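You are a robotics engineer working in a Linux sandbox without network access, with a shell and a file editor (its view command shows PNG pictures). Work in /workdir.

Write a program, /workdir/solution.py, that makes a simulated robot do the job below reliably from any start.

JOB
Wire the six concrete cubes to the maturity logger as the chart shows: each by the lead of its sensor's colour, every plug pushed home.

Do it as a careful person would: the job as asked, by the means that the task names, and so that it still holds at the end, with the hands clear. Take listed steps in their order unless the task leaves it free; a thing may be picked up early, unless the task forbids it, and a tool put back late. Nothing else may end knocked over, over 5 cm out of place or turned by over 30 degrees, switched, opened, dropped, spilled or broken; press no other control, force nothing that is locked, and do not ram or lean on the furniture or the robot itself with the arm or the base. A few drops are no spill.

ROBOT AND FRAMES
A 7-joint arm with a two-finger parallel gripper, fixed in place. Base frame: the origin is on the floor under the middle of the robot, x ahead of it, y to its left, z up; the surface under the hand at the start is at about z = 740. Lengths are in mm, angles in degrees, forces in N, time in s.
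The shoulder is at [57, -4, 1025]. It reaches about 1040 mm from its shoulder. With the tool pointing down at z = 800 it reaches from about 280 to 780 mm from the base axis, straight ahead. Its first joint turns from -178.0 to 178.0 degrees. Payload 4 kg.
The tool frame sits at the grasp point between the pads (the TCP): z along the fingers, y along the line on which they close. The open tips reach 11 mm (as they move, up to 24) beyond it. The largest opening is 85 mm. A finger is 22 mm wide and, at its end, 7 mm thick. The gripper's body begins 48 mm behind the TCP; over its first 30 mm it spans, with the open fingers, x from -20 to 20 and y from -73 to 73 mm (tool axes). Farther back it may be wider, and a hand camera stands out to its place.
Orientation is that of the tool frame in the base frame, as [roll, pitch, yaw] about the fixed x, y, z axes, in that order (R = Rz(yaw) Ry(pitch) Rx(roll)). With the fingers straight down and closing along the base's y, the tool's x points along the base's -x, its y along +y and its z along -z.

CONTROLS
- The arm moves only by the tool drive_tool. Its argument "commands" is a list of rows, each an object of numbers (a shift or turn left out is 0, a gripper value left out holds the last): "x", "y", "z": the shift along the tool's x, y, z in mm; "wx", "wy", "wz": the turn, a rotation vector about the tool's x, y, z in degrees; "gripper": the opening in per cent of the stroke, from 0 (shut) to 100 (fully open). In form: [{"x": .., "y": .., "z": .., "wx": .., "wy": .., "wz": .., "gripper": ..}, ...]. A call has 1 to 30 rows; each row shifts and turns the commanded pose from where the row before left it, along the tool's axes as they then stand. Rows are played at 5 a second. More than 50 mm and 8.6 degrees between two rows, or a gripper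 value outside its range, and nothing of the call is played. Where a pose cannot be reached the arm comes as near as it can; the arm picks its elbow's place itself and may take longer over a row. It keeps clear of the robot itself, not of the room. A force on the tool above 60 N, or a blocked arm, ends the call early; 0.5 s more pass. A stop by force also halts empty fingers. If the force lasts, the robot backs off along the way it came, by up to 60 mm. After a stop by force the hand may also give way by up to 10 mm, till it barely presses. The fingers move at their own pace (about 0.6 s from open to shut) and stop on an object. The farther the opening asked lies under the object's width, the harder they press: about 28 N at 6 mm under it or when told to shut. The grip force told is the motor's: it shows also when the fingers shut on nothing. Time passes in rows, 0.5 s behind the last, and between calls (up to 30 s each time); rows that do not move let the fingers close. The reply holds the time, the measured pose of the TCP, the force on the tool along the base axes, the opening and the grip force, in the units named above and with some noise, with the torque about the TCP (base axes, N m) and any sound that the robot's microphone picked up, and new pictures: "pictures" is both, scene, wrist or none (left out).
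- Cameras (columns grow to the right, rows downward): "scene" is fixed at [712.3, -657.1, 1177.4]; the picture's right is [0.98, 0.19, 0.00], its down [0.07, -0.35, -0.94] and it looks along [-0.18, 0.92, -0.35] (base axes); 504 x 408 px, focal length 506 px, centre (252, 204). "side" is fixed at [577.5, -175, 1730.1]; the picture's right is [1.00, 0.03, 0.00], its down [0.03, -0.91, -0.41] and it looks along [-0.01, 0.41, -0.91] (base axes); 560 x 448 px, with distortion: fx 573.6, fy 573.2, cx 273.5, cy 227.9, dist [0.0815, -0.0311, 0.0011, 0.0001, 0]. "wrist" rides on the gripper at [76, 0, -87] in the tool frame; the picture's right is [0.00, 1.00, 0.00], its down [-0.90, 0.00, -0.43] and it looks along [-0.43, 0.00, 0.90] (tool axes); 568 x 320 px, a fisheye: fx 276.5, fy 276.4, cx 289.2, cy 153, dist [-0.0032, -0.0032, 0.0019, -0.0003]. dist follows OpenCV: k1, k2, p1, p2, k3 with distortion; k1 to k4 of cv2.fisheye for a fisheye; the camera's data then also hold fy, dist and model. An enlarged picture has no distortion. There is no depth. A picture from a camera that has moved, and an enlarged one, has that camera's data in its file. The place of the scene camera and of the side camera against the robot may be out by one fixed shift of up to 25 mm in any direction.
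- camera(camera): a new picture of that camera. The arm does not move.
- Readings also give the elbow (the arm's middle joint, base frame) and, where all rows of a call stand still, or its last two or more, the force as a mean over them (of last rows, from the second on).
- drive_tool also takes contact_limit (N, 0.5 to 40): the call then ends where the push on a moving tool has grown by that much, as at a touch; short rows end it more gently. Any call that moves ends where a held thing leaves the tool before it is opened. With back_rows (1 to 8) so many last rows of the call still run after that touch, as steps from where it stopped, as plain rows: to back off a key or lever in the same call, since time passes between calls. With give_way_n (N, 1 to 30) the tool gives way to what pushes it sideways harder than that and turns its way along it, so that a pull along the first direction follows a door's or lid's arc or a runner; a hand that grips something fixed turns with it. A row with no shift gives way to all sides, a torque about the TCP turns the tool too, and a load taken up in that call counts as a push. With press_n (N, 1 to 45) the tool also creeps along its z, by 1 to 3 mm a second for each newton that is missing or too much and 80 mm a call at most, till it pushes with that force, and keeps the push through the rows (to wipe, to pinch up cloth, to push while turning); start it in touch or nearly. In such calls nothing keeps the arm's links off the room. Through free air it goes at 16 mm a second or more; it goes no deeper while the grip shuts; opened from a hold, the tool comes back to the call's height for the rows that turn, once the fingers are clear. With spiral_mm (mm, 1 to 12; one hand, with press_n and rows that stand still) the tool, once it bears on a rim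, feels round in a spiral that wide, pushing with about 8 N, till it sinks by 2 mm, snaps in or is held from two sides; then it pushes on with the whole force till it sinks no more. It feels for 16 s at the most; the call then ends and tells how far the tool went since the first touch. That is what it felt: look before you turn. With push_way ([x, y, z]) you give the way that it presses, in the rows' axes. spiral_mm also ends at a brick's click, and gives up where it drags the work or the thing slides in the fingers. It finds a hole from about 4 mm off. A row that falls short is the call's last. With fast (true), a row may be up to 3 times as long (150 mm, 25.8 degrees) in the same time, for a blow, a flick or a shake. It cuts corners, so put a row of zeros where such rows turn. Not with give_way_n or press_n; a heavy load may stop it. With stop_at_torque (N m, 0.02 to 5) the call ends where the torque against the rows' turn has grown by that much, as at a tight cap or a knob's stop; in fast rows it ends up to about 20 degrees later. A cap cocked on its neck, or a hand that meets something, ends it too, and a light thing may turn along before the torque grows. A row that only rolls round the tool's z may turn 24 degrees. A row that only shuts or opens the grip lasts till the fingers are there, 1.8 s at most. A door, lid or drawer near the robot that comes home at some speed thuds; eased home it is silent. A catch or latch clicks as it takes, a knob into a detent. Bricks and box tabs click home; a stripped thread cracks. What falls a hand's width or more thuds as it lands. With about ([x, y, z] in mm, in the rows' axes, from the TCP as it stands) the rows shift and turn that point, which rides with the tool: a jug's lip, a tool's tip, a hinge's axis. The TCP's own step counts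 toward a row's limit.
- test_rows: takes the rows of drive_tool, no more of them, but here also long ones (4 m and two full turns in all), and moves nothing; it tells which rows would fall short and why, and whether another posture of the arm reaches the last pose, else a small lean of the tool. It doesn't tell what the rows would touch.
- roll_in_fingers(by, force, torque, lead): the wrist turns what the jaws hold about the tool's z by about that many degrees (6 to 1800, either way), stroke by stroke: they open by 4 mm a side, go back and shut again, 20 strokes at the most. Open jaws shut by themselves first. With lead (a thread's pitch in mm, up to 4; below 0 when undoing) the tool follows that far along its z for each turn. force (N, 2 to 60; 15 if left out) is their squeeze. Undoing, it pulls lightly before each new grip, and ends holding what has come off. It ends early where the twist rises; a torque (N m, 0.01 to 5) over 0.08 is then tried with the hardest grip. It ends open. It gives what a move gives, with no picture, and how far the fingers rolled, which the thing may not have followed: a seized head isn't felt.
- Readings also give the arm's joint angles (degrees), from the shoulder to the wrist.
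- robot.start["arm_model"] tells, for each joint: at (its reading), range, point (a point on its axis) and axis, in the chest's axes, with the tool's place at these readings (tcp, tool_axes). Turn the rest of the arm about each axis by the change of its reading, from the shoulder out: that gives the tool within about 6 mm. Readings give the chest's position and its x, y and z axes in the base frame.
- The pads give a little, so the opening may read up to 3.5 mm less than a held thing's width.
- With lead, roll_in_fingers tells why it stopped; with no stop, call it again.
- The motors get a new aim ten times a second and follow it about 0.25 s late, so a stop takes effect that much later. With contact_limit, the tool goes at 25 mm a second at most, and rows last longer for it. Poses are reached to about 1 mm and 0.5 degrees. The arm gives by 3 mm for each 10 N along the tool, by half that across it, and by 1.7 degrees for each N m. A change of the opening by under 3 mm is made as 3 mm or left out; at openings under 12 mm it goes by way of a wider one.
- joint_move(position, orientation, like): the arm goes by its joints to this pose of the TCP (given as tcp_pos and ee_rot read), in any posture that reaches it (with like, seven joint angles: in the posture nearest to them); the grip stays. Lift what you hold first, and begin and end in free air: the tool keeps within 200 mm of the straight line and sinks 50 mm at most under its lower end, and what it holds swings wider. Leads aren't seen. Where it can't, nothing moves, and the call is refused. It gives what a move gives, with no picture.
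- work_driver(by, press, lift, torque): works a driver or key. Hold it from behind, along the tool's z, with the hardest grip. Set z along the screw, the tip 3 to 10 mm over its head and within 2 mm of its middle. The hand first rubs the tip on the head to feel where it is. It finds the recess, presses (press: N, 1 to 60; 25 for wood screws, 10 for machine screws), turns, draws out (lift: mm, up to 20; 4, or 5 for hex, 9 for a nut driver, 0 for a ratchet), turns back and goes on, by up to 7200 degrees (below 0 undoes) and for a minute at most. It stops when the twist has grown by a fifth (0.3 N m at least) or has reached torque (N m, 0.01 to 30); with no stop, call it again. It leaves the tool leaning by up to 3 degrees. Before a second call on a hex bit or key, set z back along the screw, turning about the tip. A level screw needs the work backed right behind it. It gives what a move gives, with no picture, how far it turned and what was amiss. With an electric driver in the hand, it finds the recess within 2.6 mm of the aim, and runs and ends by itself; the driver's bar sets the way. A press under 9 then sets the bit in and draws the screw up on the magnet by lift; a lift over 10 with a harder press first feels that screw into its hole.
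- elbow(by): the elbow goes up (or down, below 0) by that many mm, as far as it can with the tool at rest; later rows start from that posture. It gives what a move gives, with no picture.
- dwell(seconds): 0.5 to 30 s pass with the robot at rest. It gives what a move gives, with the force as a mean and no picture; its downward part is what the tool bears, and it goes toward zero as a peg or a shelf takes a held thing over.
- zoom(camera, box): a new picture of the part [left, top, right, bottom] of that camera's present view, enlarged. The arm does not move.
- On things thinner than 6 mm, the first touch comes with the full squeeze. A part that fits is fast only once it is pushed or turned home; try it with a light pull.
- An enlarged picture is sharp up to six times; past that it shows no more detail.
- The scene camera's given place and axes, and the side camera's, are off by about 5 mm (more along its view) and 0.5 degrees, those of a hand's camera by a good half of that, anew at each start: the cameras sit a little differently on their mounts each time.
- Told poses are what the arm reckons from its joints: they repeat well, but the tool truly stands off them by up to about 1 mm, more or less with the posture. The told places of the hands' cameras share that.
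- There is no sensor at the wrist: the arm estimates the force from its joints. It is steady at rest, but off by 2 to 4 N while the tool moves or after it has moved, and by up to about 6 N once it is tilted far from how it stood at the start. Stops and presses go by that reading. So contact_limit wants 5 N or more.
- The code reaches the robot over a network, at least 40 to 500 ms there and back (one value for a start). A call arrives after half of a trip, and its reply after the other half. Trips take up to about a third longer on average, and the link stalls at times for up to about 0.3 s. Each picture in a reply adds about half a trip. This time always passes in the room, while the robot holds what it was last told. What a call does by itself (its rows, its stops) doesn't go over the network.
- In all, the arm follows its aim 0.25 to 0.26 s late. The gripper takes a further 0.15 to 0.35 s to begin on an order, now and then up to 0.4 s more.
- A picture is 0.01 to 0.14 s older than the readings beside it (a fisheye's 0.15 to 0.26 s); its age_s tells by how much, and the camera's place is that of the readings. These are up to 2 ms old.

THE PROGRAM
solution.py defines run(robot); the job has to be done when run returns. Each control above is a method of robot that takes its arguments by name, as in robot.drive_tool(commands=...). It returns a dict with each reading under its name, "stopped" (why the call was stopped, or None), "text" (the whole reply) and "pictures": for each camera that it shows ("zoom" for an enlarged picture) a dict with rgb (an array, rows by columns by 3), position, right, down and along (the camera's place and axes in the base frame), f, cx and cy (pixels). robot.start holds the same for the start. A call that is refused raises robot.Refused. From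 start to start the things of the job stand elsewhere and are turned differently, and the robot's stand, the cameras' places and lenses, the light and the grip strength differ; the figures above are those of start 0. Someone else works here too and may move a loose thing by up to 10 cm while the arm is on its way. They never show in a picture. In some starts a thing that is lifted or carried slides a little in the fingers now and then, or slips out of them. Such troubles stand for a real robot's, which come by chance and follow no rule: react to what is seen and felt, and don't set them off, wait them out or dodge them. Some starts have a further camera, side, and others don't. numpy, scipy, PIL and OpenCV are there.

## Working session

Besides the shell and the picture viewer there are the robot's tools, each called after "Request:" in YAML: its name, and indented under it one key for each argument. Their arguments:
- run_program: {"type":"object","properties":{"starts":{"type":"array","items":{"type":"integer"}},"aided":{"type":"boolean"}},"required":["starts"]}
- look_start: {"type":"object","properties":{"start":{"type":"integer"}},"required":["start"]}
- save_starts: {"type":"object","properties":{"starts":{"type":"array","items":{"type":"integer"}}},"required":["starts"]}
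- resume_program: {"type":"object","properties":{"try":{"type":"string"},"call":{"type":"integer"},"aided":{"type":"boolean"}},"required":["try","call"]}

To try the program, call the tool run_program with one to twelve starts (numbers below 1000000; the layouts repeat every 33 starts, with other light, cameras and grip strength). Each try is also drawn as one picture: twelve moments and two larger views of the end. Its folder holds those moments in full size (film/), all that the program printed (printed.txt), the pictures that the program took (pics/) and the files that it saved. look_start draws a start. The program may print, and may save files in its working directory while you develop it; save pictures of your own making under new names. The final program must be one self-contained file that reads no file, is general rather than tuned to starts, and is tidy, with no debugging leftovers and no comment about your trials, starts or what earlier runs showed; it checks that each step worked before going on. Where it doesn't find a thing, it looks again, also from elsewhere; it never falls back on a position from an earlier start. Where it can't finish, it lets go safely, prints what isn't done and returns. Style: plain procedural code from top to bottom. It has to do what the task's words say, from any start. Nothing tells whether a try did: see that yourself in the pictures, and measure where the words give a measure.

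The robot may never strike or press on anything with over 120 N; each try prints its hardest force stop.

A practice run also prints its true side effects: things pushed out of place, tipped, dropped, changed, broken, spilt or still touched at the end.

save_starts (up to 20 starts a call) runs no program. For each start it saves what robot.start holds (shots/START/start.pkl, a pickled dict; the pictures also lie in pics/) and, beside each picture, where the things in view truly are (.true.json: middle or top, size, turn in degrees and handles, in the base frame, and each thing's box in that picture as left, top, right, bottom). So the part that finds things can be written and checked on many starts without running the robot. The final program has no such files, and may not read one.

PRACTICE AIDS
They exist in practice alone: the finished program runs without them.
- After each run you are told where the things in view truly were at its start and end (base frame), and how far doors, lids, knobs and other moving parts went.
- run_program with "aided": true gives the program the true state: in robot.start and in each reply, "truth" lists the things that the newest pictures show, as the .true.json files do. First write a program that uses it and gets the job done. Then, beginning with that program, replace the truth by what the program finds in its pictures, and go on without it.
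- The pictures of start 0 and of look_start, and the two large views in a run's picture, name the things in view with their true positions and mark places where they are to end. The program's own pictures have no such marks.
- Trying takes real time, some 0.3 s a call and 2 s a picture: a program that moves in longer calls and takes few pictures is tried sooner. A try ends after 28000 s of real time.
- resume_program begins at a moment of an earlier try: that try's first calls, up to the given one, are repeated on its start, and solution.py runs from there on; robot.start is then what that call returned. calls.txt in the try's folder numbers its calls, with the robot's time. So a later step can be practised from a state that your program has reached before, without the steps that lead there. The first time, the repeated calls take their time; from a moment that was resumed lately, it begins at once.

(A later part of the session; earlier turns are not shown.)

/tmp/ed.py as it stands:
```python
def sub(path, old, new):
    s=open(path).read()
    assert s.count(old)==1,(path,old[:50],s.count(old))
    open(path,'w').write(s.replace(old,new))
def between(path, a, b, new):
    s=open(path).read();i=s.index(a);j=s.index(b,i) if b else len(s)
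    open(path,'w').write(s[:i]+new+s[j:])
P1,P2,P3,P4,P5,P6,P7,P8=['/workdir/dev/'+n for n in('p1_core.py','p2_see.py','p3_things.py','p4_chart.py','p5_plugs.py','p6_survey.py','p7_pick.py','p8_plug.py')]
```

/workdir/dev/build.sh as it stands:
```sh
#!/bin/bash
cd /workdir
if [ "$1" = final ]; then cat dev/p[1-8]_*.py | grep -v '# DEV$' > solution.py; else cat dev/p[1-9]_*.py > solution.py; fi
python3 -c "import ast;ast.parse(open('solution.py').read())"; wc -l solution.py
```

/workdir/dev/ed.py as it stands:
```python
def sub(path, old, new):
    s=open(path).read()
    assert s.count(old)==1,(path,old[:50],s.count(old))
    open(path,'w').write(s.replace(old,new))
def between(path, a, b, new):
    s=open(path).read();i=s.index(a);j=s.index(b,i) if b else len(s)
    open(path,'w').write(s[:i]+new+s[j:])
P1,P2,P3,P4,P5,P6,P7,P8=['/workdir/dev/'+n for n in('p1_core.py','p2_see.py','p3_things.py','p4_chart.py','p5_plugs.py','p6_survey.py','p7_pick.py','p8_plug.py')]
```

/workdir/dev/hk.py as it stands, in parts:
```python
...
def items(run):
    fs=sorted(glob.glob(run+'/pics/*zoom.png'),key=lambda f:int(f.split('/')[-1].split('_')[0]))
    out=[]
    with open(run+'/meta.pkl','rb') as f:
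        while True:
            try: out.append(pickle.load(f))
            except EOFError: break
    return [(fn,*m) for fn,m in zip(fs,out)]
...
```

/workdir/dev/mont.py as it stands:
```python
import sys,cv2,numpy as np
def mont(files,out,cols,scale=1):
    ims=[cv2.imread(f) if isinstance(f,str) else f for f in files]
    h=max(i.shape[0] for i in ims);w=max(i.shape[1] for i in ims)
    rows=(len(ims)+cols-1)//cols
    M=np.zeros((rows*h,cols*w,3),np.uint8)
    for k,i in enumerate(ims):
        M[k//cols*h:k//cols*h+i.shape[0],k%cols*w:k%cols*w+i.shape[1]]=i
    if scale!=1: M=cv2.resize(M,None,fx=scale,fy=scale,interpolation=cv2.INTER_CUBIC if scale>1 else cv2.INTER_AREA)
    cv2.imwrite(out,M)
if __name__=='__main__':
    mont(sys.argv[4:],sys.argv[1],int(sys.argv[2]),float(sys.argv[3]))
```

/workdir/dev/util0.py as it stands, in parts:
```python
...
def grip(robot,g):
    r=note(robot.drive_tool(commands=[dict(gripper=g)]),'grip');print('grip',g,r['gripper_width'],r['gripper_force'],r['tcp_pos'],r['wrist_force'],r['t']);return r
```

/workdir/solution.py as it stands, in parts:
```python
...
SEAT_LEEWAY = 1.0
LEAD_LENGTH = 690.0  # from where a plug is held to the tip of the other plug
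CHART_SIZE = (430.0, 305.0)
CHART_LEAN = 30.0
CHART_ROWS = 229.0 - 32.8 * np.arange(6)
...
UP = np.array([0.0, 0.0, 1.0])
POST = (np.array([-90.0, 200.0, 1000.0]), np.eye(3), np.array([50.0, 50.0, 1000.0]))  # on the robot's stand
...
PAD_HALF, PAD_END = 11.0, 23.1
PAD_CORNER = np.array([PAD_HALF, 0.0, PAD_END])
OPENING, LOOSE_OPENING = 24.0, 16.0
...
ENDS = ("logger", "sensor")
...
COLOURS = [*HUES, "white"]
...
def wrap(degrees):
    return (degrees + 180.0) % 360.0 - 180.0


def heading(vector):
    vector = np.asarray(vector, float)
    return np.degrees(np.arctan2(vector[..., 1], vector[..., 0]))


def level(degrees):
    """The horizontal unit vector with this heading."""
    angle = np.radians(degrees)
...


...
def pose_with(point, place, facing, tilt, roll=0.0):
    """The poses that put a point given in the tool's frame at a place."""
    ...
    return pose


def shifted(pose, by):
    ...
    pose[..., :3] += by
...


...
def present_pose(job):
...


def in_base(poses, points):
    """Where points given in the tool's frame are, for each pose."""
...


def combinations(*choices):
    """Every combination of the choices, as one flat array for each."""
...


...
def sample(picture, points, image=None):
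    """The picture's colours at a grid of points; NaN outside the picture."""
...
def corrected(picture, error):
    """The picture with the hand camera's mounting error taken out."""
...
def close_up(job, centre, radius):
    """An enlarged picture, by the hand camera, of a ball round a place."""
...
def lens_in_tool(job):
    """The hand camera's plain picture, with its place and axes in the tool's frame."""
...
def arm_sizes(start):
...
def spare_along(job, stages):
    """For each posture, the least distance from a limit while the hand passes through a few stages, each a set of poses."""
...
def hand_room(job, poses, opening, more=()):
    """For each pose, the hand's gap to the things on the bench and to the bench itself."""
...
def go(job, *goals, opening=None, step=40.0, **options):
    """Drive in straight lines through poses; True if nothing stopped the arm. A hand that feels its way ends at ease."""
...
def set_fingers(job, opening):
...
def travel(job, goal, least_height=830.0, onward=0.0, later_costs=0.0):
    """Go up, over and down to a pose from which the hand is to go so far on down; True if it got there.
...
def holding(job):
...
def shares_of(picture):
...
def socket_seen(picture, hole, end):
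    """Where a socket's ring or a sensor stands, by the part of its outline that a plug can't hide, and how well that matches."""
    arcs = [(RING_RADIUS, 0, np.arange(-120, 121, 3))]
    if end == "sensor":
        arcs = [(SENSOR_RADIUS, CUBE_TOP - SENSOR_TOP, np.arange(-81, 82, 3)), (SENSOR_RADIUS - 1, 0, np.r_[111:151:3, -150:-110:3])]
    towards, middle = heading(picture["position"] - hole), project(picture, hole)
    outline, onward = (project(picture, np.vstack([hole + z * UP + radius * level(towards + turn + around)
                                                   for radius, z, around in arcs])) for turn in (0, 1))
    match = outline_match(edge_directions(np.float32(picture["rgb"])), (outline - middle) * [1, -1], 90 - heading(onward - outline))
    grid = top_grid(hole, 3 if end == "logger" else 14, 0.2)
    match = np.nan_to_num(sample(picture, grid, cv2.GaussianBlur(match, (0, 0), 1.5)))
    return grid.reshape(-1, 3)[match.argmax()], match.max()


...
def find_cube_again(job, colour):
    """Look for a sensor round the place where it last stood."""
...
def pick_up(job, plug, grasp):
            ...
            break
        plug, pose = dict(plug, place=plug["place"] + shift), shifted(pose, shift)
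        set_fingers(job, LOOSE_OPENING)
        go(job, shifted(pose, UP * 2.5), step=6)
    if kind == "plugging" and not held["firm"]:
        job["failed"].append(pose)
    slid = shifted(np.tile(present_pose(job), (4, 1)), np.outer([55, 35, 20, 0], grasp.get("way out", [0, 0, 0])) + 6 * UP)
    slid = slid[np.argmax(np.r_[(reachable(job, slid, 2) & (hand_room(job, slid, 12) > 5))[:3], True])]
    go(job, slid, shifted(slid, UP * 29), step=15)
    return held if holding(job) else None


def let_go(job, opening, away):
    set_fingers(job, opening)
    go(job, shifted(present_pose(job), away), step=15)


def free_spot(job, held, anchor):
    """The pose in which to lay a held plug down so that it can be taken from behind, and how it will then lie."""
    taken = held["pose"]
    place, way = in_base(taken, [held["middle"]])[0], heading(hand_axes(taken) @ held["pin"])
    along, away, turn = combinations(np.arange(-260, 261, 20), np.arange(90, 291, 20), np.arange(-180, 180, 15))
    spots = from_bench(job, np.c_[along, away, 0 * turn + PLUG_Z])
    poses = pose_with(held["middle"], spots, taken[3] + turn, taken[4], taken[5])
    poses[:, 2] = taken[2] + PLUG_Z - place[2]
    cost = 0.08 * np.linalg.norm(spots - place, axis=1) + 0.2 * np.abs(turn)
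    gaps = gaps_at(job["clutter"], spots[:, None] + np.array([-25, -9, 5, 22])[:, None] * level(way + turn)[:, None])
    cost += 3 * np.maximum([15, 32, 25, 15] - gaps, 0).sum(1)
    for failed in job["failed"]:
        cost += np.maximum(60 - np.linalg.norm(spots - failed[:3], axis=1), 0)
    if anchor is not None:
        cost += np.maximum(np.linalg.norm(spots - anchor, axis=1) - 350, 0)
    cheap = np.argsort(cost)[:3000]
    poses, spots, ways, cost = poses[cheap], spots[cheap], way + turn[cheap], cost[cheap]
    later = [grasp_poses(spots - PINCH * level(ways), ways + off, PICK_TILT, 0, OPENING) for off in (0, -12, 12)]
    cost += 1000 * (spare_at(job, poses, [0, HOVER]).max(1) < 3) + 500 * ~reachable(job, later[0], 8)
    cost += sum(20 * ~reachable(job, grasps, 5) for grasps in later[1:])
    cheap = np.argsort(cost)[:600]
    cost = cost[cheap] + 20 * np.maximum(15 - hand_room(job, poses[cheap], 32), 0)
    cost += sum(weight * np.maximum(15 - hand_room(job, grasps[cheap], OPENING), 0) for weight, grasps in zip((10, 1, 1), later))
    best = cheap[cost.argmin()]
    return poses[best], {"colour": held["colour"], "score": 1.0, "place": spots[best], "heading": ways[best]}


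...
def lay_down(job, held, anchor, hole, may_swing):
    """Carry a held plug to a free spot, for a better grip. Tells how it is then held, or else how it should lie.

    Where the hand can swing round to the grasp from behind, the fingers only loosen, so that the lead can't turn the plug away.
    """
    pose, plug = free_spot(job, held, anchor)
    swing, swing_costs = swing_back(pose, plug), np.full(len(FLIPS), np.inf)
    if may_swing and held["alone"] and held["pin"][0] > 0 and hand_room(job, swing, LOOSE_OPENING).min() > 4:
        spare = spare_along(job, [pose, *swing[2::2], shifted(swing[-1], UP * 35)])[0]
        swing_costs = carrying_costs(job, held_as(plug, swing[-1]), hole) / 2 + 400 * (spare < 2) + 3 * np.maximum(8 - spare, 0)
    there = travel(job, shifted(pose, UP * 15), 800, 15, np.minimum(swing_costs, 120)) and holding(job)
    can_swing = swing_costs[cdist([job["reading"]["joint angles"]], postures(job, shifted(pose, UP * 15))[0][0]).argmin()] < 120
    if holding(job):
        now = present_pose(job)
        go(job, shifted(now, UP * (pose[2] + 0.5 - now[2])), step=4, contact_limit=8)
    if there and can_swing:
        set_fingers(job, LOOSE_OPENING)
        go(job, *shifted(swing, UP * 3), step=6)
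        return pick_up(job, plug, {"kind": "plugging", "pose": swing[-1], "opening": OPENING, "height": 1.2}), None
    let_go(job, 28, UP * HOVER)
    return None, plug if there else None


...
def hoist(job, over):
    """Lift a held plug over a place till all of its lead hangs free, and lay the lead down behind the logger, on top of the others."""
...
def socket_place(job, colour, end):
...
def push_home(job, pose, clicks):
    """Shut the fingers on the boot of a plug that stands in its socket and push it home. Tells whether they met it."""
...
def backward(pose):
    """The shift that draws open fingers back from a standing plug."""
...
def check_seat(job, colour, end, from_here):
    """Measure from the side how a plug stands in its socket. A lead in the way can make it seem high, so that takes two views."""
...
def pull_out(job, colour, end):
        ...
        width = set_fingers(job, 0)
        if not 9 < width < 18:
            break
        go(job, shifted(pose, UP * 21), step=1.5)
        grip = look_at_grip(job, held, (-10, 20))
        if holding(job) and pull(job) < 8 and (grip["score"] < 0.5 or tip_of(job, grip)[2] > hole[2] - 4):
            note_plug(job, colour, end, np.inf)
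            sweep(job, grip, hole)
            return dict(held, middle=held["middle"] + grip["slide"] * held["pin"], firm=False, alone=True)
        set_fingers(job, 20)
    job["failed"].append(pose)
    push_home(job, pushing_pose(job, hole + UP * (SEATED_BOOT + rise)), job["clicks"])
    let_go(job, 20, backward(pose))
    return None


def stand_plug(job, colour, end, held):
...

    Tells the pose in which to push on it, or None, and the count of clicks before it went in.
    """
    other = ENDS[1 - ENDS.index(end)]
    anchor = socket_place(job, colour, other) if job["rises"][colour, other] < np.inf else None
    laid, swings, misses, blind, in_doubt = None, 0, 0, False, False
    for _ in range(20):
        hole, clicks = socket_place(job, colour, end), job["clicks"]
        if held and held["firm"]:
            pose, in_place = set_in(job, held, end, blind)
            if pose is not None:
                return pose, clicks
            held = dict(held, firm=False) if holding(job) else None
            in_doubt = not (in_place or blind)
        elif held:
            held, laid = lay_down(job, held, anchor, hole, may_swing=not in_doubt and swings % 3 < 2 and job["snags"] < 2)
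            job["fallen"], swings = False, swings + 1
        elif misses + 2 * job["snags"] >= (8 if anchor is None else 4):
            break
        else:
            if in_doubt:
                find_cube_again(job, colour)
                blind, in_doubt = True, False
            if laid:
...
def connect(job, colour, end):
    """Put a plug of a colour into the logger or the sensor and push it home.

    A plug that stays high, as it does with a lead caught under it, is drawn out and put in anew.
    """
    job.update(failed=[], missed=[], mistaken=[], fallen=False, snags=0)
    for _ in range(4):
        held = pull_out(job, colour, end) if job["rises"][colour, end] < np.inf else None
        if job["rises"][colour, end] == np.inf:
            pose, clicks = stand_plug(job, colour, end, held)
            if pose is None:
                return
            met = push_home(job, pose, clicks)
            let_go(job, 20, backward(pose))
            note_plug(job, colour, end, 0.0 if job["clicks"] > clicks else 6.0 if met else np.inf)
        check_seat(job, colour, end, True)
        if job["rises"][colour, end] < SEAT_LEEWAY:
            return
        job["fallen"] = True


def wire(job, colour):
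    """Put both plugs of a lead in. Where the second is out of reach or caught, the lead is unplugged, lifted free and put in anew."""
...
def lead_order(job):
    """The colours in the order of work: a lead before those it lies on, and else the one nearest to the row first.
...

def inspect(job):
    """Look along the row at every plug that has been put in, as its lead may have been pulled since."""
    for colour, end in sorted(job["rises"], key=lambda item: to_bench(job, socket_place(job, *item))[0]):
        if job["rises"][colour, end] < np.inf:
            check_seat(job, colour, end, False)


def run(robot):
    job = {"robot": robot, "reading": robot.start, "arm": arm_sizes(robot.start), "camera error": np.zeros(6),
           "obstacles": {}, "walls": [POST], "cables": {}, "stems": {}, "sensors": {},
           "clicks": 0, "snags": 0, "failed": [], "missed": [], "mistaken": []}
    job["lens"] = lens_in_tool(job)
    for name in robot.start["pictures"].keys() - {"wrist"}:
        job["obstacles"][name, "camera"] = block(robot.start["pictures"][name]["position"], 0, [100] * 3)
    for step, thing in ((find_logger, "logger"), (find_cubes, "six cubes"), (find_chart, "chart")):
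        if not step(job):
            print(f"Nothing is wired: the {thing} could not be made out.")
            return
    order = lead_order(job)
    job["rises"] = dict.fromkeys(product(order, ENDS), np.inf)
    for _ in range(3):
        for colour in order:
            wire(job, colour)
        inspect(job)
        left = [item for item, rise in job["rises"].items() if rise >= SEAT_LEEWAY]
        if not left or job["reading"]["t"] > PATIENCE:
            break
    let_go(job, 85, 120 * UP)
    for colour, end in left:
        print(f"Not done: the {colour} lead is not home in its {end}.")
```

View /workdir/dev/a.png

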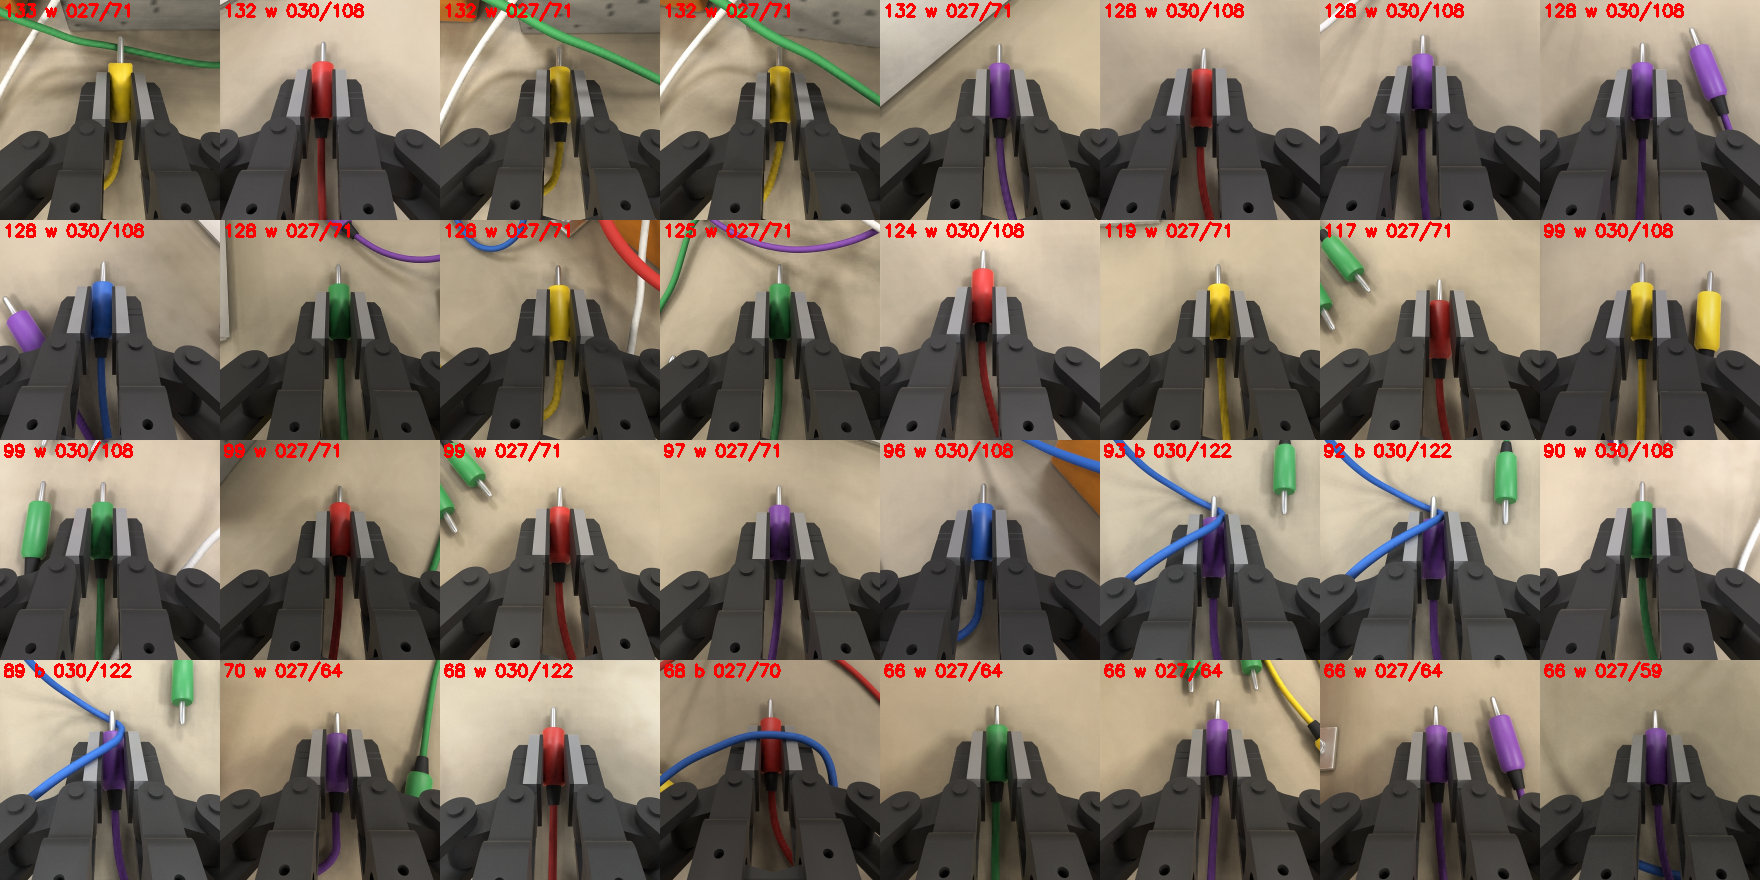

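```bash
cd /workdir; grep -l "'b': 70" runs/027_*/log.txt; cp -r dev dev_v31 2>/dev/null; cd dev; python3 - <<'E'
from ed import *
sub(P1,'''LEAD_LENGTH = 690.0  # from where a plug is held to the tip of the other plug
''','''LEAD_LENGTH = 690.0  # from where a plug is held to the tip of the other plug
SLACK_SPAN = 500.0  # the longest way from one plug over the hand to the other on which a wired lead stays slack
''')
sub(P7,'''    go(job, slid, shifted(slid, UP * 29), step=15)
    return held if holding(job) else None
''','''    go(job, slid, shifted(slid, UP * 29), step=15)
    return dict(held, caught=caught_leads(job)) if holding(job) else None


def caught_leads(job):
    """The leads, wired at both ends, that lie on the fingers or between them. The pads' sides can shine as if white."""
    wired = [colour for colour in COLOURS if all(job["rises"][colour, end] < np.inf for end in ENDS)]
    if not wired:
        return []
    picture = corrected(job["robot"].camera(camera="wrist")["pictures"]["wrist"], job["camera error"])
    across, along = combinations(np.arange(-13, 14), np.arange(-42, 21))
    points, shares = in_base(present_pose(job), np.c_[0 * along + PAD_HALF, across, along])[None], shares_of(picture)
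    shown = {colour: (sample(picture, points, shares[colour]) > 0.5) & ((along < -24) | (colour != "white")) for colour in wired}
    log(job, " caught", {c: int(shown[c].sum()) for c in wired if shown[c].sum() > 15})  # DEV
    return [colour for colour in wired if shown[colour].sum() > 50]


def strain(job, held, places):
    """By how much the leads caught up with a held plug would fall short, and so drag their cubes, if it were carried to places."""
    short = np.zeros(len(places))
    for colour in held["caught"]:
        spans = cdist([present_pose(job)[:3], *places], [socket_place(job, colour, end) + 45 * UP for end in ENDS]).sum(1)
        short += np.maximum(spans[1:] - max(SLACK_SPAN, spans[0]), 0)
    return short
''')
sub(P7,'''    cost = 0.08 * np.linalg.norm(spots - place, axis=1) + 0.2 * np.abs(turn)
''','''    cost = 0.08 * np.linalg.norm(spots - place, axis=1) + 0.2 * np.abs(turn) + 4 * strain(job, held, spots)
''')
sub(P7,'''    if may_swing and held["alone"] and held["pin"][0] > 0 and hand_room(job, swing, LOOSE_OPENING).min() > 4:
''','''    may_swing = may_swing and held["alone"] and not held["caught"] and held["pin"][0] > 0
    if may_swing and hand_room(job, swing, LOOSE_OPENING).min() > 4:
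''')
sub(P8,'''            return dict(held, middle=held["middle"] + grip["slide"] * held["pin"], firm=False, alone=True)
''','''            return dict(held, middle=held["middle"] + grip["slide"] * held["pin"], firm=False, alone=True, caught=caught_leads(job))
''')
sub(P8,'''        if held and held["firm"]:
''','''        if held and held["firm"] and not strain(job, held, [hole + 60 * UP])[0]:
''')
sub(P8,'''        if held:
            hoist(job,''','''        if held and not held["caught"]:
            hoist(job,''')
sub(P8,'''            met = push_home(job, pose, clicks)
''','''            if end == "sensor":
                job["homes"].setdefault(colour, (job["sensors"][colour], job["obstacles"][colour, "cube"]))
            met = push_home(job, pose, clicks)
''')
sub(P8,'''def run(robot):
''','''def slide_cube(job, colour, goal, turn):
    """Take a cube by its sensor, slide it till that stands at a goal and turn it by some degrees."""
    facing, tilt = combinations(job["angle"] + np.arange(-180, 180, 10), [-45, -35])
    starts, ends = (pose_with(PAD_CORNER, place - 12 * UP, facing + by, tilt) for place, by in ((job["sensors"][colour], 0), (goal, turn)))
    spare = spare_along(job, [shifted(starts, UP * 50), starts, ends]).max(1)
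    room = np.minimum(*(hand_room(job, shifted(poses, UP * 4), 56) for poses in (starts, ends)))
    cost = 0.2 * np.abs(wrap(facing - job["angle"] + 90)) + 2 * np.maximum(7 - spare, 0) + 1000 * ((spare < 1) | (room < 1))
    start, end = starts[cost.argmin()], ends[cost.argmin()]
    log(job, " slide", colour, cost.min(), wrap(start[3] - job["angle"]), start[4], spare[cost.argmin()], room[cost.argmin()])  # DEV
    set_fingers(job, 56)
    if cost.min() < 1000 and travel(job, shifted(start, backward(start)), onward=35):
        if go(job, start, step=5, contact_limit=10) and 30 < set_fingers(job, 0) < 42:
            close_up(job, job["sensors"][colour], 70)  # DEV
            go(job, shifted(start, 2 * UP), shifted(end, 2 * UP), end, step=3, contact_limit=25)
        log(job, " slid", job["reading"]["stopped"], job["reading"]["gripper_width"], present_pose(job) - end, np.array(job["reading"]["wrist_force"]))  # DEV
        job["robot"].camera(camera="scene")  # DEV
        let_go(job, 56, backward(present_pose(job)))
    find_cube_again(job, colour)


def put_back(job, colour):
    """Slide a cube back if its lead has dragged it far from where it stood. Tells whether it is then near enough to that."""
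    sensor_home, (home, home_axes, _) = job["homes"][colour]
    if np.linalg.norm(job["sensors"][colour] - sensor_home) < 20:
        return True
    find_cube_again(job, colour)
    for tries_left in (2, 1, 0):
        centre, axes, _ = job["obstacles"][colour, "cube"]
        turn = wrap(4 * (heading(home_axes[:, 0]) - heading(axes[:, 0]))) / 4
        log(job, "cube", colour, "off", home - centre, "turn", turn)  # DEV
        near = np.linalg.norm(home - centre) < 35 and abs(turn) < 20
        if near or not tries_left:
            return near
        slide_cube(job, colour, sensor_home, turn)
        if job["rises"][colour, "sensor"] < np.inf:
            check_seat(job, colour, "sensor", False)


def run(robot):
''')
sub(P8,'''"sensors": {},
''','''"sensors": {}, "homes": {},
''')
sub(P8,'''        inspect(job)
        left =''','''        inspect(job)
        astray = [colour for colour in job["homes"] if not put_back(job, colour)]
        left =''')
sub(P8,'''        print(f"Not done: the {colour} lead is not home in its {end}.")
''','''        print(f"Not done: the {colour} lead is not home in its {end}.")
    for colour in astray:
        print(f"Not done: the cube with the {colour} sensor is not back in its place.")
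''')
E
cat >> p9_test.py <<'E'


def run(robot):
    job = {"robot": robot, "reading": robot.start, "arm": arm_sizes(robot.start), "camera error": np.zeros(6),
           "obstacles": {}, "walls": [POST], "cables": {}, "stems": {}, "sensors": {}, "homes": {},
           "clicks": 0, "snags": 0, "failed": [], "missed": [], "mistaken": []}
    job["lens"] = lens_in_tool(job)
    for step in (find_logger, find_cubes, find_chart):
        step(job)
    order = lead_order(job)
    job["rises"] = dict.fromkeys(product(order, ENDS), np.inf)
    wire(job, order[0])
    rng = np.random.default_rng(int(abs(job["origin"][0]) * 10))
    for colour in (order[0], order[int(rng.integers(2, 6))]):
        job["homes"].setdefault(colour, (job["sensors"][colour], job["obstacles"][colour, "cube"]))
        goal = job["sensors"][colour] + 70 * level(job["angle"] + 90)
        slide_cube(job, colour, goal, rng.choice([-12, 12]))
        if job["rises"][colour, "sensor"] < np.inf:
            check_seat(job, colour, "sensor", False)
        print(colour, put_back(job, colour), np.round(job["sensors"][colour] - job["homes"][colour][0]), job["rises"][colour, "sensor"])
    let_go(job, 85, 120 * UP)
E
cd ..; bash dev/build.sh; mv dev/p9_test.py dev/t_slide.py; grep -n "^def run" solution.py
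```

```text
runs/027_start70/log.txt
1964 solution.py
1888:def run(robot):
1946:def run(robot):
```

```bash
cd /workdir/dev; python3 -W ignore - <<'E'
from hk import *
from solution import *
for run in sorted(glob.glob('/workdir/runs/030_start*')):
    fn,n,meta,pose,job=items(run)[-1]
    out=[]
    for colour in ['green','red','white','blue','yellow','purple']:
        goal=job['sensors'][colour]-50*level(job['angle']+90);turn=10
        facing, tilt = combinations(job["angle"] + np.arange(-180, 180, 10), [-45, -35])
        starts, ends = (pose_with(PAD_CORNER, place - 12 * UP, facing + by, tilt) for place, by in ((job["sensors"][colour], 0), (goal, turn)))
        spare = spare_along(job, [shifted(starts, UP * 50), starts, ends]).max(1)
        room = np.minimum(*(hand_room(job, shifted(poses, UP * 4), 56) for poses in (starts,starts)))
        cost = 0.2 * np.abs(wrap(facing - job["angle"] + 90)) + 2 * np.maximum(7 - spare, 0) + 1000 * ((spare < 1) | (room < 1))
        i=cost.argmin();out.append('%s c%.0f f%.0f t%.0f r%.1f'%(colour[0],cost[i],wrap(facing[i]-job['angle']),tilt[i],room[i]))
    print(run[-3:],' | '.join(out))
E
```

```text
101 g c4 f-110 t-35 r7.4 | r c12 f-140 t-35 r4.0 | w c11 f-40 t-35 r3.5 | b c0 f-90 t-45 r8.8 | y c0 f-90 t-45 r8.8 | p c0 f-90 t-45 r8.8
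102 g c10 f-120 t-35 r5.2 | r c10 f-40 t-45 r3.4 | w c6 f-60 t-35 r5.1 | b c0 f-90 t-45 r8.8 | y c0 f-90 t-45 r8.8 | p c4 f-110 t-45 r6.7
105 g c3 f-100 t-35 r8.4 | r c10 f-140 t-45 r2.9 | w c8 f-50 t-45 r3.3 | b c0 f-90 t-45 r8.8 | y c0 f-90 t-45 r8.8 | p c2 f-100 t-45 r8.8
107 g c6 f-120 t-35 r4.5 | r c10 f-40 t-35 r3.6 | w c4 f-70 t-35 r6.7 | b c0 f-90 t-45 r8.8 | y c0 f-90 t-45 r8.8 | p c2 f-100 t-45 r8.8
108 g c6 f-120 t-35 r4.5 | r c10 f-40 t-45 r3.2 | w c5 f-70 t-35 r6.4 | b c0 f-90 t-45 r8.8 | y c0 f-90 t-45 r8.8 | p c4 f-110 t-45 r6.8
110 g c4 f-110 t-35 r7.1 | r c10 f-140 t-35 r4.3 | w c7 f-60 t-35 r4.2 | b c0 f-90 t-45 r8.8 | y c0 f-90 t-45 r8.8 | p c2 f-100 t-45 r8.8
120 g c0 f-90 t-35 r8.8 | r c6 f-60 t-35 r5.1 | w c3 f-80 t-35 r8.8 | b c0 f-90 t-45 r8.8 | y c0 f-90 t-45 r8.8 | p c4 f-110 t-45 r6.7
122 g c0 f-90 t-35 r8.8 | r c8 f-130 t-35 r4.3 | w c10 f-40 t-45 r4.1 | b c0 f-90 t-45 r8.8 | y c0 f-90 t-45 r8.8 | p c0 f-90 t-45 r8.8
124 g c0 f-90 t-45 r8.8 | r c4 f-110 t-35 r6.5 | w c5 f-70 t-35 r6.8 | b c0 f-90 t-45 r8.8 | y c0 f-90 t-45 r8.8 | p c0 f-90 t-45 r8.8
130 g c4 f-110 t-35 r6.2 | r c8 f-130 t-35 r3.5 | w c8 f-50 t-45 r3.9 | b c0 f-90 t-45 r8.8 | y c0 f-90 t-45 r8.8 | p c2 f-100 t-45 r8.8
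t92 g c4 f-110 t-35 r6.2 | r c12 f-150 t-45 r4.6 | w c12 f-30 t-45 r5.0 | b c0 f-90 t-45 r8.8 | y c0 f-90 t-45 r4.8 | p c0 f-90 t-45 r8.8
t99 g c6 f-120 t-35 r5.0 | r c10 f-40 t-45 r3.7 | w c4 f-80 t-35 r8.8 | b c0 f-90 t-45 r8.8 | y c0 f-90 t-45 r8.8 | p c4 f-110 t-45 r7.2
```

```bash
cd /workdir/dev; python3 - <<'E'
from ed import *
sub(P8,'''    facing, tilt = combinations(job["angle"] + np.arange(-180, 180, 10), [-45, -35])
    starts, ends = (pose_with(PAD_CORNER, place - 12 * UP, facing + by, tilt) for place, by in ((job["sensors"][colour], 0), (goal, turn)))
    spare = spare_along(job, [shifted(starts, UP * 50), starts, ends]).max(1)
    room = np.minimum(*(hand_room(job, shifted(poses, UP * 4), 56) for poses in (starts, ends)))
''','''    facing, tilt = combinations(job["angle"] + np.arange(-180, 180, 10), [-45, -35])
    starts = pose_with(PAD_CORNER, job["sensors"][colour] - 12 * UP, facing, tilt)
    ends = pose_with(PAD_CORNER, goal - 12 * UP, facing + turn, tilt)
    spare = spare_along(job, [shifted(starts, UP * 50), starts, ends]).max(1)
    without_cube = {"obstacles": {name: box for name, box in job["obstacles"].items() if name[0] != colour}}
    room = np.minimum(hand_room(job, shifted(starts, UP * 4), 56), hand_room(without_cube, shifted(ends, UP * 4), 56))
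''')
E
cd ..; bash dev/build.sh; cat dev/t_slide.py >> solution.py
```

```text
1945 solution.py
```

Request:
run_program:
  starts: [235,232,238,70,247,246]

```text
start 235: the program ran to its end; ended at 691 s after 292 calls; force stops 0; side effects: none; picture: runs/033_start235/film.png
truly, at the start (base frame, mm): green probe lead middle [520.0, -24.0, 743.0]; green probe plug middle [492.0, -212.0, 746.0], turned -3.0 degrees; green probe plug middle [525.0, -183.0, 746.0], turned -6.0 degrees; red probe lead middle [604.0, -563.0, 742.0]; red probe plug middle [583.0, -386.0, 746.0], turned -20.0 degrees; red probe plug middle [616.0, -398.0, 746.0], turned -20.0 degrees; white probe lead middle [559.0, -104.0, 744.0]; white probe plug middle [533.0, -262.0, 746.0], turned -3.0 degrees; white probe plug middle [567.0, -294.0, 746.0], turned -1.0 degrees; blue probe lead middle [449.0, -571.0, 742.0]; blue probe plug middle [461.0, -395.0, 746.0], turned 170.0 degrees; blue probe plug middle [495.0, -400.0, 746.0], turned 170.0 degrees; yellow probe lead middle [587.0, -49.0, 745.0]; yellow probe plug middle [620.0, -216.0, 746.0], turned -156.0 degrees; yellow probe plug middle [663.0, -214.0, 746.0], turned -155.0 degrees; purple probe lead middle [521.0, -681.0, 742.0]
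truly, at the end (base frame, mm): green probe lead middle [521.0, -24.0, 743.0]; green probe plug middle [492.0, -211.0, 746.0], turned -6.0 degrees; green probe plug middle [525.0, -183.0, 746.0], turned -6.0 degrees; red probe lead middle [604.0, -563.0, 742.0]; red probe plug middle [583.0, -386.0, 746.0], turned -20.0 degrees; red probe plug middle [616.0, -398.0, 746.0], turned -20.0 degrees; white probe lead middle [559.0, -103.0, 744.0]; white probe plug middle [533.0, -263.0, 746.0], turned -3.0 degrees; white probe plug middle [567.0, -291.0, 746.0], turned 0.0 degrees; blue probe lead middle [449.0, -502.0, 830.0]; blue probe plug middle [370.0, -321.0, 804.0], turned 17.0 degrees; blue probe plug middle [388.0, -548.0, 868.0], turned -2.0 degrees; yellow probe lead middle [587.0, -49.0, 745.0]; yellow probe plug middle [620.0, -216.0, 746.0], turned -156.0 degrees; yellow probe plug middle [663.0, -214.0, 746.0], turned -155.0 degrees; purple probe lead middle [522.0, -681.0, 742.0]
blue True [6. 5. 0.] 0.49999999999997335
red True [4. 1. 0.] inf

start 232: the program ran to its end; ended at 630 s after 293 calls; force stops 0; side effects: none; picture: runs/033_start232/film.png
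truly, at the start (base frame, mm): green probe lead middle [536.0, 525.0, 742.0]; green probe plug middle [642.0, 388.0, 746.0], turned 40.0 degrees; green probe plug middle [672.0, 408.0, 746.0], turned 46.0 degrees; red probe lead middle [741.0, 288.0, 742.0]; red probe plug middle [573.0, 340.0, 746.0], turned 40.0 degrees; red probe plug middle [600.0, 363.0, 746.0], turned 40.0 degrees; white probe lead middle [464.0, 573.0, 745.0]; white probe plug middle [488.0, 392.0, 746.0], turned 15.0 degrees; white probe plug middle [519.0, 411.0, 746.0], turned 12.0 degrees; blue probe lead middle [803.0, 129.0, 743.0]; blue probe plug middle [636.0, 203.0, 746.0], turned 62.0 degrees; blue probe plug middle [666.0, 228.0, 747.0], turned -111.0 degrees; yellow probe lead middle [512.0, 655.0, 743.0]; yellow probe plug middle [602.0, 508.0, 746.0], turned 23.0 degrees; yellow probe plug middle [633.0, 522.0, 746.0], turned 40.0 degrees; purple probe lead middle [725.0, 142.0, 742.0]
truly, at the end (base frame, mm): green probe lead middle [537.0, 526.0, 742.0]; green probe plug middle [642.0, 388.0, 746.0], turned 40.0 degrees; green probe plug middle [673.0, 409.0, 746.0], turned 38.0 degrees; red probe lead middle [734.0, 291.0, 742.0]; red probe plug middle [563.0, 330.0, 746.0], turned 51.0 degrees; red probe plug middle [582.0, 345.0, 746.0], turned 60.0 degrees; white probe lead middle [464.0, 573.0, 745.0]; white probe plug middle [488.0, 392.0, 746.0], turned 15.0 degrees; white probe plug middle [519.0, 411.0, 746.0], turned 12.0 degrees; blue probe lead middle [587.0, 231.0, 828.0]; blue probe plug middle [453.0, 283.0, 804.0], turned -108.0 degrees; blue probe plug middle [596.0, 107.0, 868.0], turned -52.0 degrees; yellow probe lead middle [512.0, 655.0, 743.0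]; yellow probe plug middle [602.0, 508.0, 746.0], turned 23.0 degrees; yellow probe plug middle [633.0, 522.0, 746.0], turned 40.0 degrees; purple probe lead middle [726.0, 144.0, 742.0]
blue True [-1. -0.  0.] 0.3999999999999737
red True [4. 3. 0.] inf

start 238: the program ran to its end; ended at 558 s after 285 calls; force stops 0; side effects: none; picture: runs/033_start238/film.png
truly, at the start (base frame, mm): green probe lead middle [487.0, -33.0, 742.0]; green probe plug middle [459.0, -209.0, 746.0], turned -169.0 degrees; green probe plug middle [494.0, -202.0, 746.0], turned 11.0 degrees; red probe lead middle [567.0, -442.0, 744.0]; red probe plug middle [580.0, -260.0, 746.0], turned -2.0 degrees; red probe plug middle [611.0, -280.0, 746.0], turned 0.0 degrees; white probe lead middle [437.0, 102.0, 742.0]; white probe plug middle [404.0, -73.0, 746.0], turned 178.0 degrees; white probe plug middle [442.0, -74.0, 746.0], turned -1.0 degrees; blue probe lead middle [427.0, -455.0, 742.0]; blue probe plug middle [424.0, -279.0, 746.0], turned 175.0 degrees; blue probe plug middle [459.0, -282.0, 746.0], turned 175.0 degrees; yellow probe lead middle [584.0, 32.0, 742.0]; yellow probe plug middle [556.0, -143.0, 746.0], turned -3.0 degrees; yellow probe plug middle [591.0, -145.0, 746.0], turned -3.0 degrees; purple probe lead middle [562.0, -448.0, 743.0]
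truly, at the end (base frame, mm): green probe lead middle [505.0, -37.0, 742.0]; green probe plug middle [459.0, -209.0, 746.0], turned -170.0 degrees; green probe plug middle [494.0, -202.0, 746.0], turned 11.0 degrees; red probe lead middle [567.0, -442.0, 744.0]; red probe plug middle [580.0, -260.0, 746.0], turned -2.0 degrees; red probe plug middle [611.0, -280.0, 746.0], turned 0.0 degrees; white probe lead middle [405.0, -98.0, 835.0]; white probe plug middle [320.0, -269.0, 804.0], turned 160.0 degrees; white probe plug middle [334.0, -31.0, 868.0], turned 132.0 degrees; blue probe lead middle [427.0, -455.0, 742.0]; blue probe plug middle [424.0, -279.0, 746.0], turned 175.0 degrees; blue probe plug middle [459.0, -282.0, 746.0], turned 175.0 degrees; yellow probe lead middle [584.0, 32.0, 742.0]; yellow probe plug middle [556.0, -143.0, 746.0], turned -4.0 degrees; yellow probe plug middle [591.0, -145.0, 746.0], turned -3.0 degrees; purple probe lead middle [562.0, -448.0, 743.0]
white True [0. 0. 0.] 0.29999999999997407
purple True [6. 3. 0.] inf

start 70: the program ran to its end; ended at 718 s after 294 calls; force stops 0; side effects: none; picture: runs/033_start70/film.png
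truly, at the start (base frame, mm): green probe lead middle [520.0, -24.0, 743.0]; green probe plug middle [492.0, -212.0, 746.0], turned -3.0 degrees; green probe plug middle [525.0, -183.0, 746.0], turned -6.0 degrees; red probe lead middle [604.0, -563.0, 742.0]; red probe plug middle [583.0, -386.0, 746.0], turned -20.0 degrees; red probe plug middle [616.0, -398.0, 746.0], turned -20.0 degrees; white probe lead middle [559.0, -104.0, 744.0]; white probe plug middle [533.0, -262.0, 746.0], turned -3.0 degrees; white probe plug middle [567.0, -294.0, 746.0], turned -1.0 degrees; blue probe lead middle [449.0, -571.0, 742.0]; blue probe plug middle [461.0, -395.0, 746.0], turned 170.0 degrees; blue probe plug middle [495.0, -400.0, 746.0], turned 170.0 degrees; yellow probe lead middle [587.0, -49.0, 745.0]; yellow probe plug middle [620.0, -216.0, 746.0], turned -156.0 degrees; yellow probe plug middle [663.0, -214.0, 746.0], turned -155.0 degrees; purple probe lead middle [521.0, -681.0, 742.0]
truly, at the end (base frame, mm): green probe lead middle [521.0, -20.0, 743.0]; green probe plug middle [517.0, -205.0, 746.0], turned 10.0 degrees; green probe plug middle [528.0, -183.0, 746.0], turned -3.0 degrees; red probe lead middle [604.0, -563.0, 742.0]; red probe plug middle [583.0, -386.0, 746.0], turned -20.0 degrees; red probe plug middle [616.0, -398.0, 746.0], turned -20.0 degrees; white probe lead middle [559.0, -104.0, 744.0]; white probe plug middle [533.0, -262.0, 746.0], turned -3.0 degrees; white probe plug middle [567.0, -294.0, 746.0], turned -2.0 degrees; blue probe lead middle [447.0, -504.0, 825.0]; blue probe plug middle [370.0, -321.0, 804.0], turned 17.0 degrees; blue probe plug middle [391.0, -550.0, 868.0], turned -17.0 degrees; yellow probe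 lead middle [587.0, -49.0, 745.0]; yellow probe plug middle [620.0, -216.0, 746.0], turned -156.0 degrees; yellow probe plug middle [663.0, -214.0, 746.0], turned -155.0 degrees; purple probe lead middle [522.0, -681.0, 742.0]
blue True [9. 3. 0.] 0.3999999999999737
white True [ 5. -1.  0.] inf

start 247: the program ran to its end; ended at 593 s after 286 calls; force stops 0; side effects: none; picture: runs/033_start247/film.png
truly, at the start (base frame, mm): green probe lead middle [514.0, 365.0, 742.0]; green probe plug middle [673.0, 284.0, 746.0], turned 68.0 degrees; green probe plug middle [683.0, 316.0, 746.0], turned 67.0 degrees; red probe lead middle [904.0, 94.0, 743.0]; red probe plug middle [805.0, 238.0, 746.0], turned -145.0 degrees; red probe plug middle [832.0, 256.0, 746.0], turned -144.0 degrees; white probe lead middle [427.0, 430.0, 746.0]; white probe plug middle [524.0, 285.0, 746.0], turned 42.0 degrees; white probe plug middle [546.0, 303.0, 746.0], turned 44.0 degrees; blue probe lead middle [721.0, 93.0, 742.0]; blue probe plug middle [591.0, 216.0, 746.0], turned -155.0 degrees; blue probe plug middle [623.0, 230.0, 746.0], turned -156.0 degrees; yellow probe lead middle [534.0, 527.0, 742.0]; yellow probe plug middle [611.0, 368.0, 746.0], turned 32.0 degrees; yellow probe plug middle [641.0, 386.0, 746.0], turned 31.0 degrees; purple probe lead middle [897.0, 124.0, 744.0]
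truly, at the end (base frame, mm): green probe lead middle [514.0, 365.0, 742.0]; green probe plug middle [673.0, 284.0, 746.0], turned 68.0 degrees; green probe plug middle [683.0, 317.0, 746.0], turned 67.0 degrees; red probe lead middle [904.0, 94.0, 743.0]; red probe plug middle [805.0, 238.0, 746.0], turned -145.0 degrees; red probe plug middle [832.0, 256.0, 746.0], turned -144.0 degrees; white probe lead middle [523.0, 257.0, 821.0]; white probe plug middle [558.0, 107.0, 804.0], turned 28.0 degrees; white probe plug middle [387.0, 267.0, 868.0], turned -67.0 degrees; blue probe lead middle [724.0, 98.0, 742.0]; blue probe plug middle [591.0, 216.0, 746.0], turned -155.0 degrees; blue probe plug middle [623.0, 230.0, 746.0], turned 25.0 degrees; yellow probe lead middle [534.0, 527.0, 742.0]; yellow probe plug middle [613.0, 369.0, 746.0], turned 31.0 degrees; yellow probe plug middle [640.0, 385.0, 746.0], turned -149.0 degrees; purple probe lead middle [897.0, 124.0, 744.0]
white True [0. 5. 0.] 0.3999999999999737
yellow True [4. 6. 0.] inf

start 246: the program ran to its end; ended at 605 s after 283 calls; force stops 0; side effects: none; picture: runs/033_start246/film.png
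truly, at the start (base frame, mm): green probe lead middle [534.0, -203.0, 742.0]; green probe plug middle [487.0, -372.0, 746.0], turned -158.0 degrees; green probe plug middle [520.0, -359.0, 746.0], turned 22.0 degrees; red probe lead middle [670.0, -583.0, 742.0]; red probe plug middle [616.0, -415.0, 746.0], turned 12.0 degrees; red probe plug middle [650.0, -408.0, 746.0], turned 12.0 degrees; white probe lead middle [483.0, -111.0, 742.0]; white probe plug middle [464.0, -286.0, 746.0], turned 179.0 degrees; white probe plug middle [499.0, -286.0, 746.0], turned 0.0 degrees; blue probe lead middle [474.0, -681.0, 742.0]; blue probe plug middle [462.0, -504.0, 746.0], turned 158.0 degrees; blue probe plug middle [495.0, -517.0, 746.0], turned 158.0 degrees; yellow probe lead middle [640.0, -74.0, 742.0]; yellow probe plug middle [623.0, -250.0, 746.0], turned 0.0 degrees; yellow probe plug middle [658.0, -250.0, 746.0], turned 0.0 degrees; purple probe lead middle [587.0, -596.0, 742.0]
truly, at the end (base frame, mm): green probe lead middle [534.0, -203.0, 742.0]; green probe plug middle [487.0, -372.0, 746.0], turned -158.0 degrees; green probe plug middle [520.0, -359.0, 746.0], turned 22.0 degrees; red probe lead middle [670.0, -583.0, 742.0]; red probe plug middle [616.0, -415.0, 746.0], turned 12.0 degrees; red probe plug middle [650.0, -408.0, 746.0], turned 12.0 degrees; white probe lead middle [483.0, -111.0, 742.0]; white probe plug middle [464.0, -286.0, 746.0], turned 179.0 degrees; white probe plug middle [499.0, -286.0, 746.0], turned 0.0 degrees; blue probe lead middle [447.0, -475.0, 827.0]; blue probe plug middle [370.0, -321.0, 804.0], turned 15.0 degrees; blue probe plug middle [368.0, -547.0, 868.0], turned -5.0 degrees; yellow probe lead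 middle [640.0, -74.0, 742.0]; yellow probe plug middle [623.0, -250.0, 746.0], turned 0.0 degrees; yellow probe plug middle [658.0, -250.0, 746.0], turned 0.0 degrees; purple probe lead middle [587.0, -596.0, 742.0]
blue True [9. 4. 0.] 0.29999999999997407
purple True [ 6. -1.  0.] inf
```

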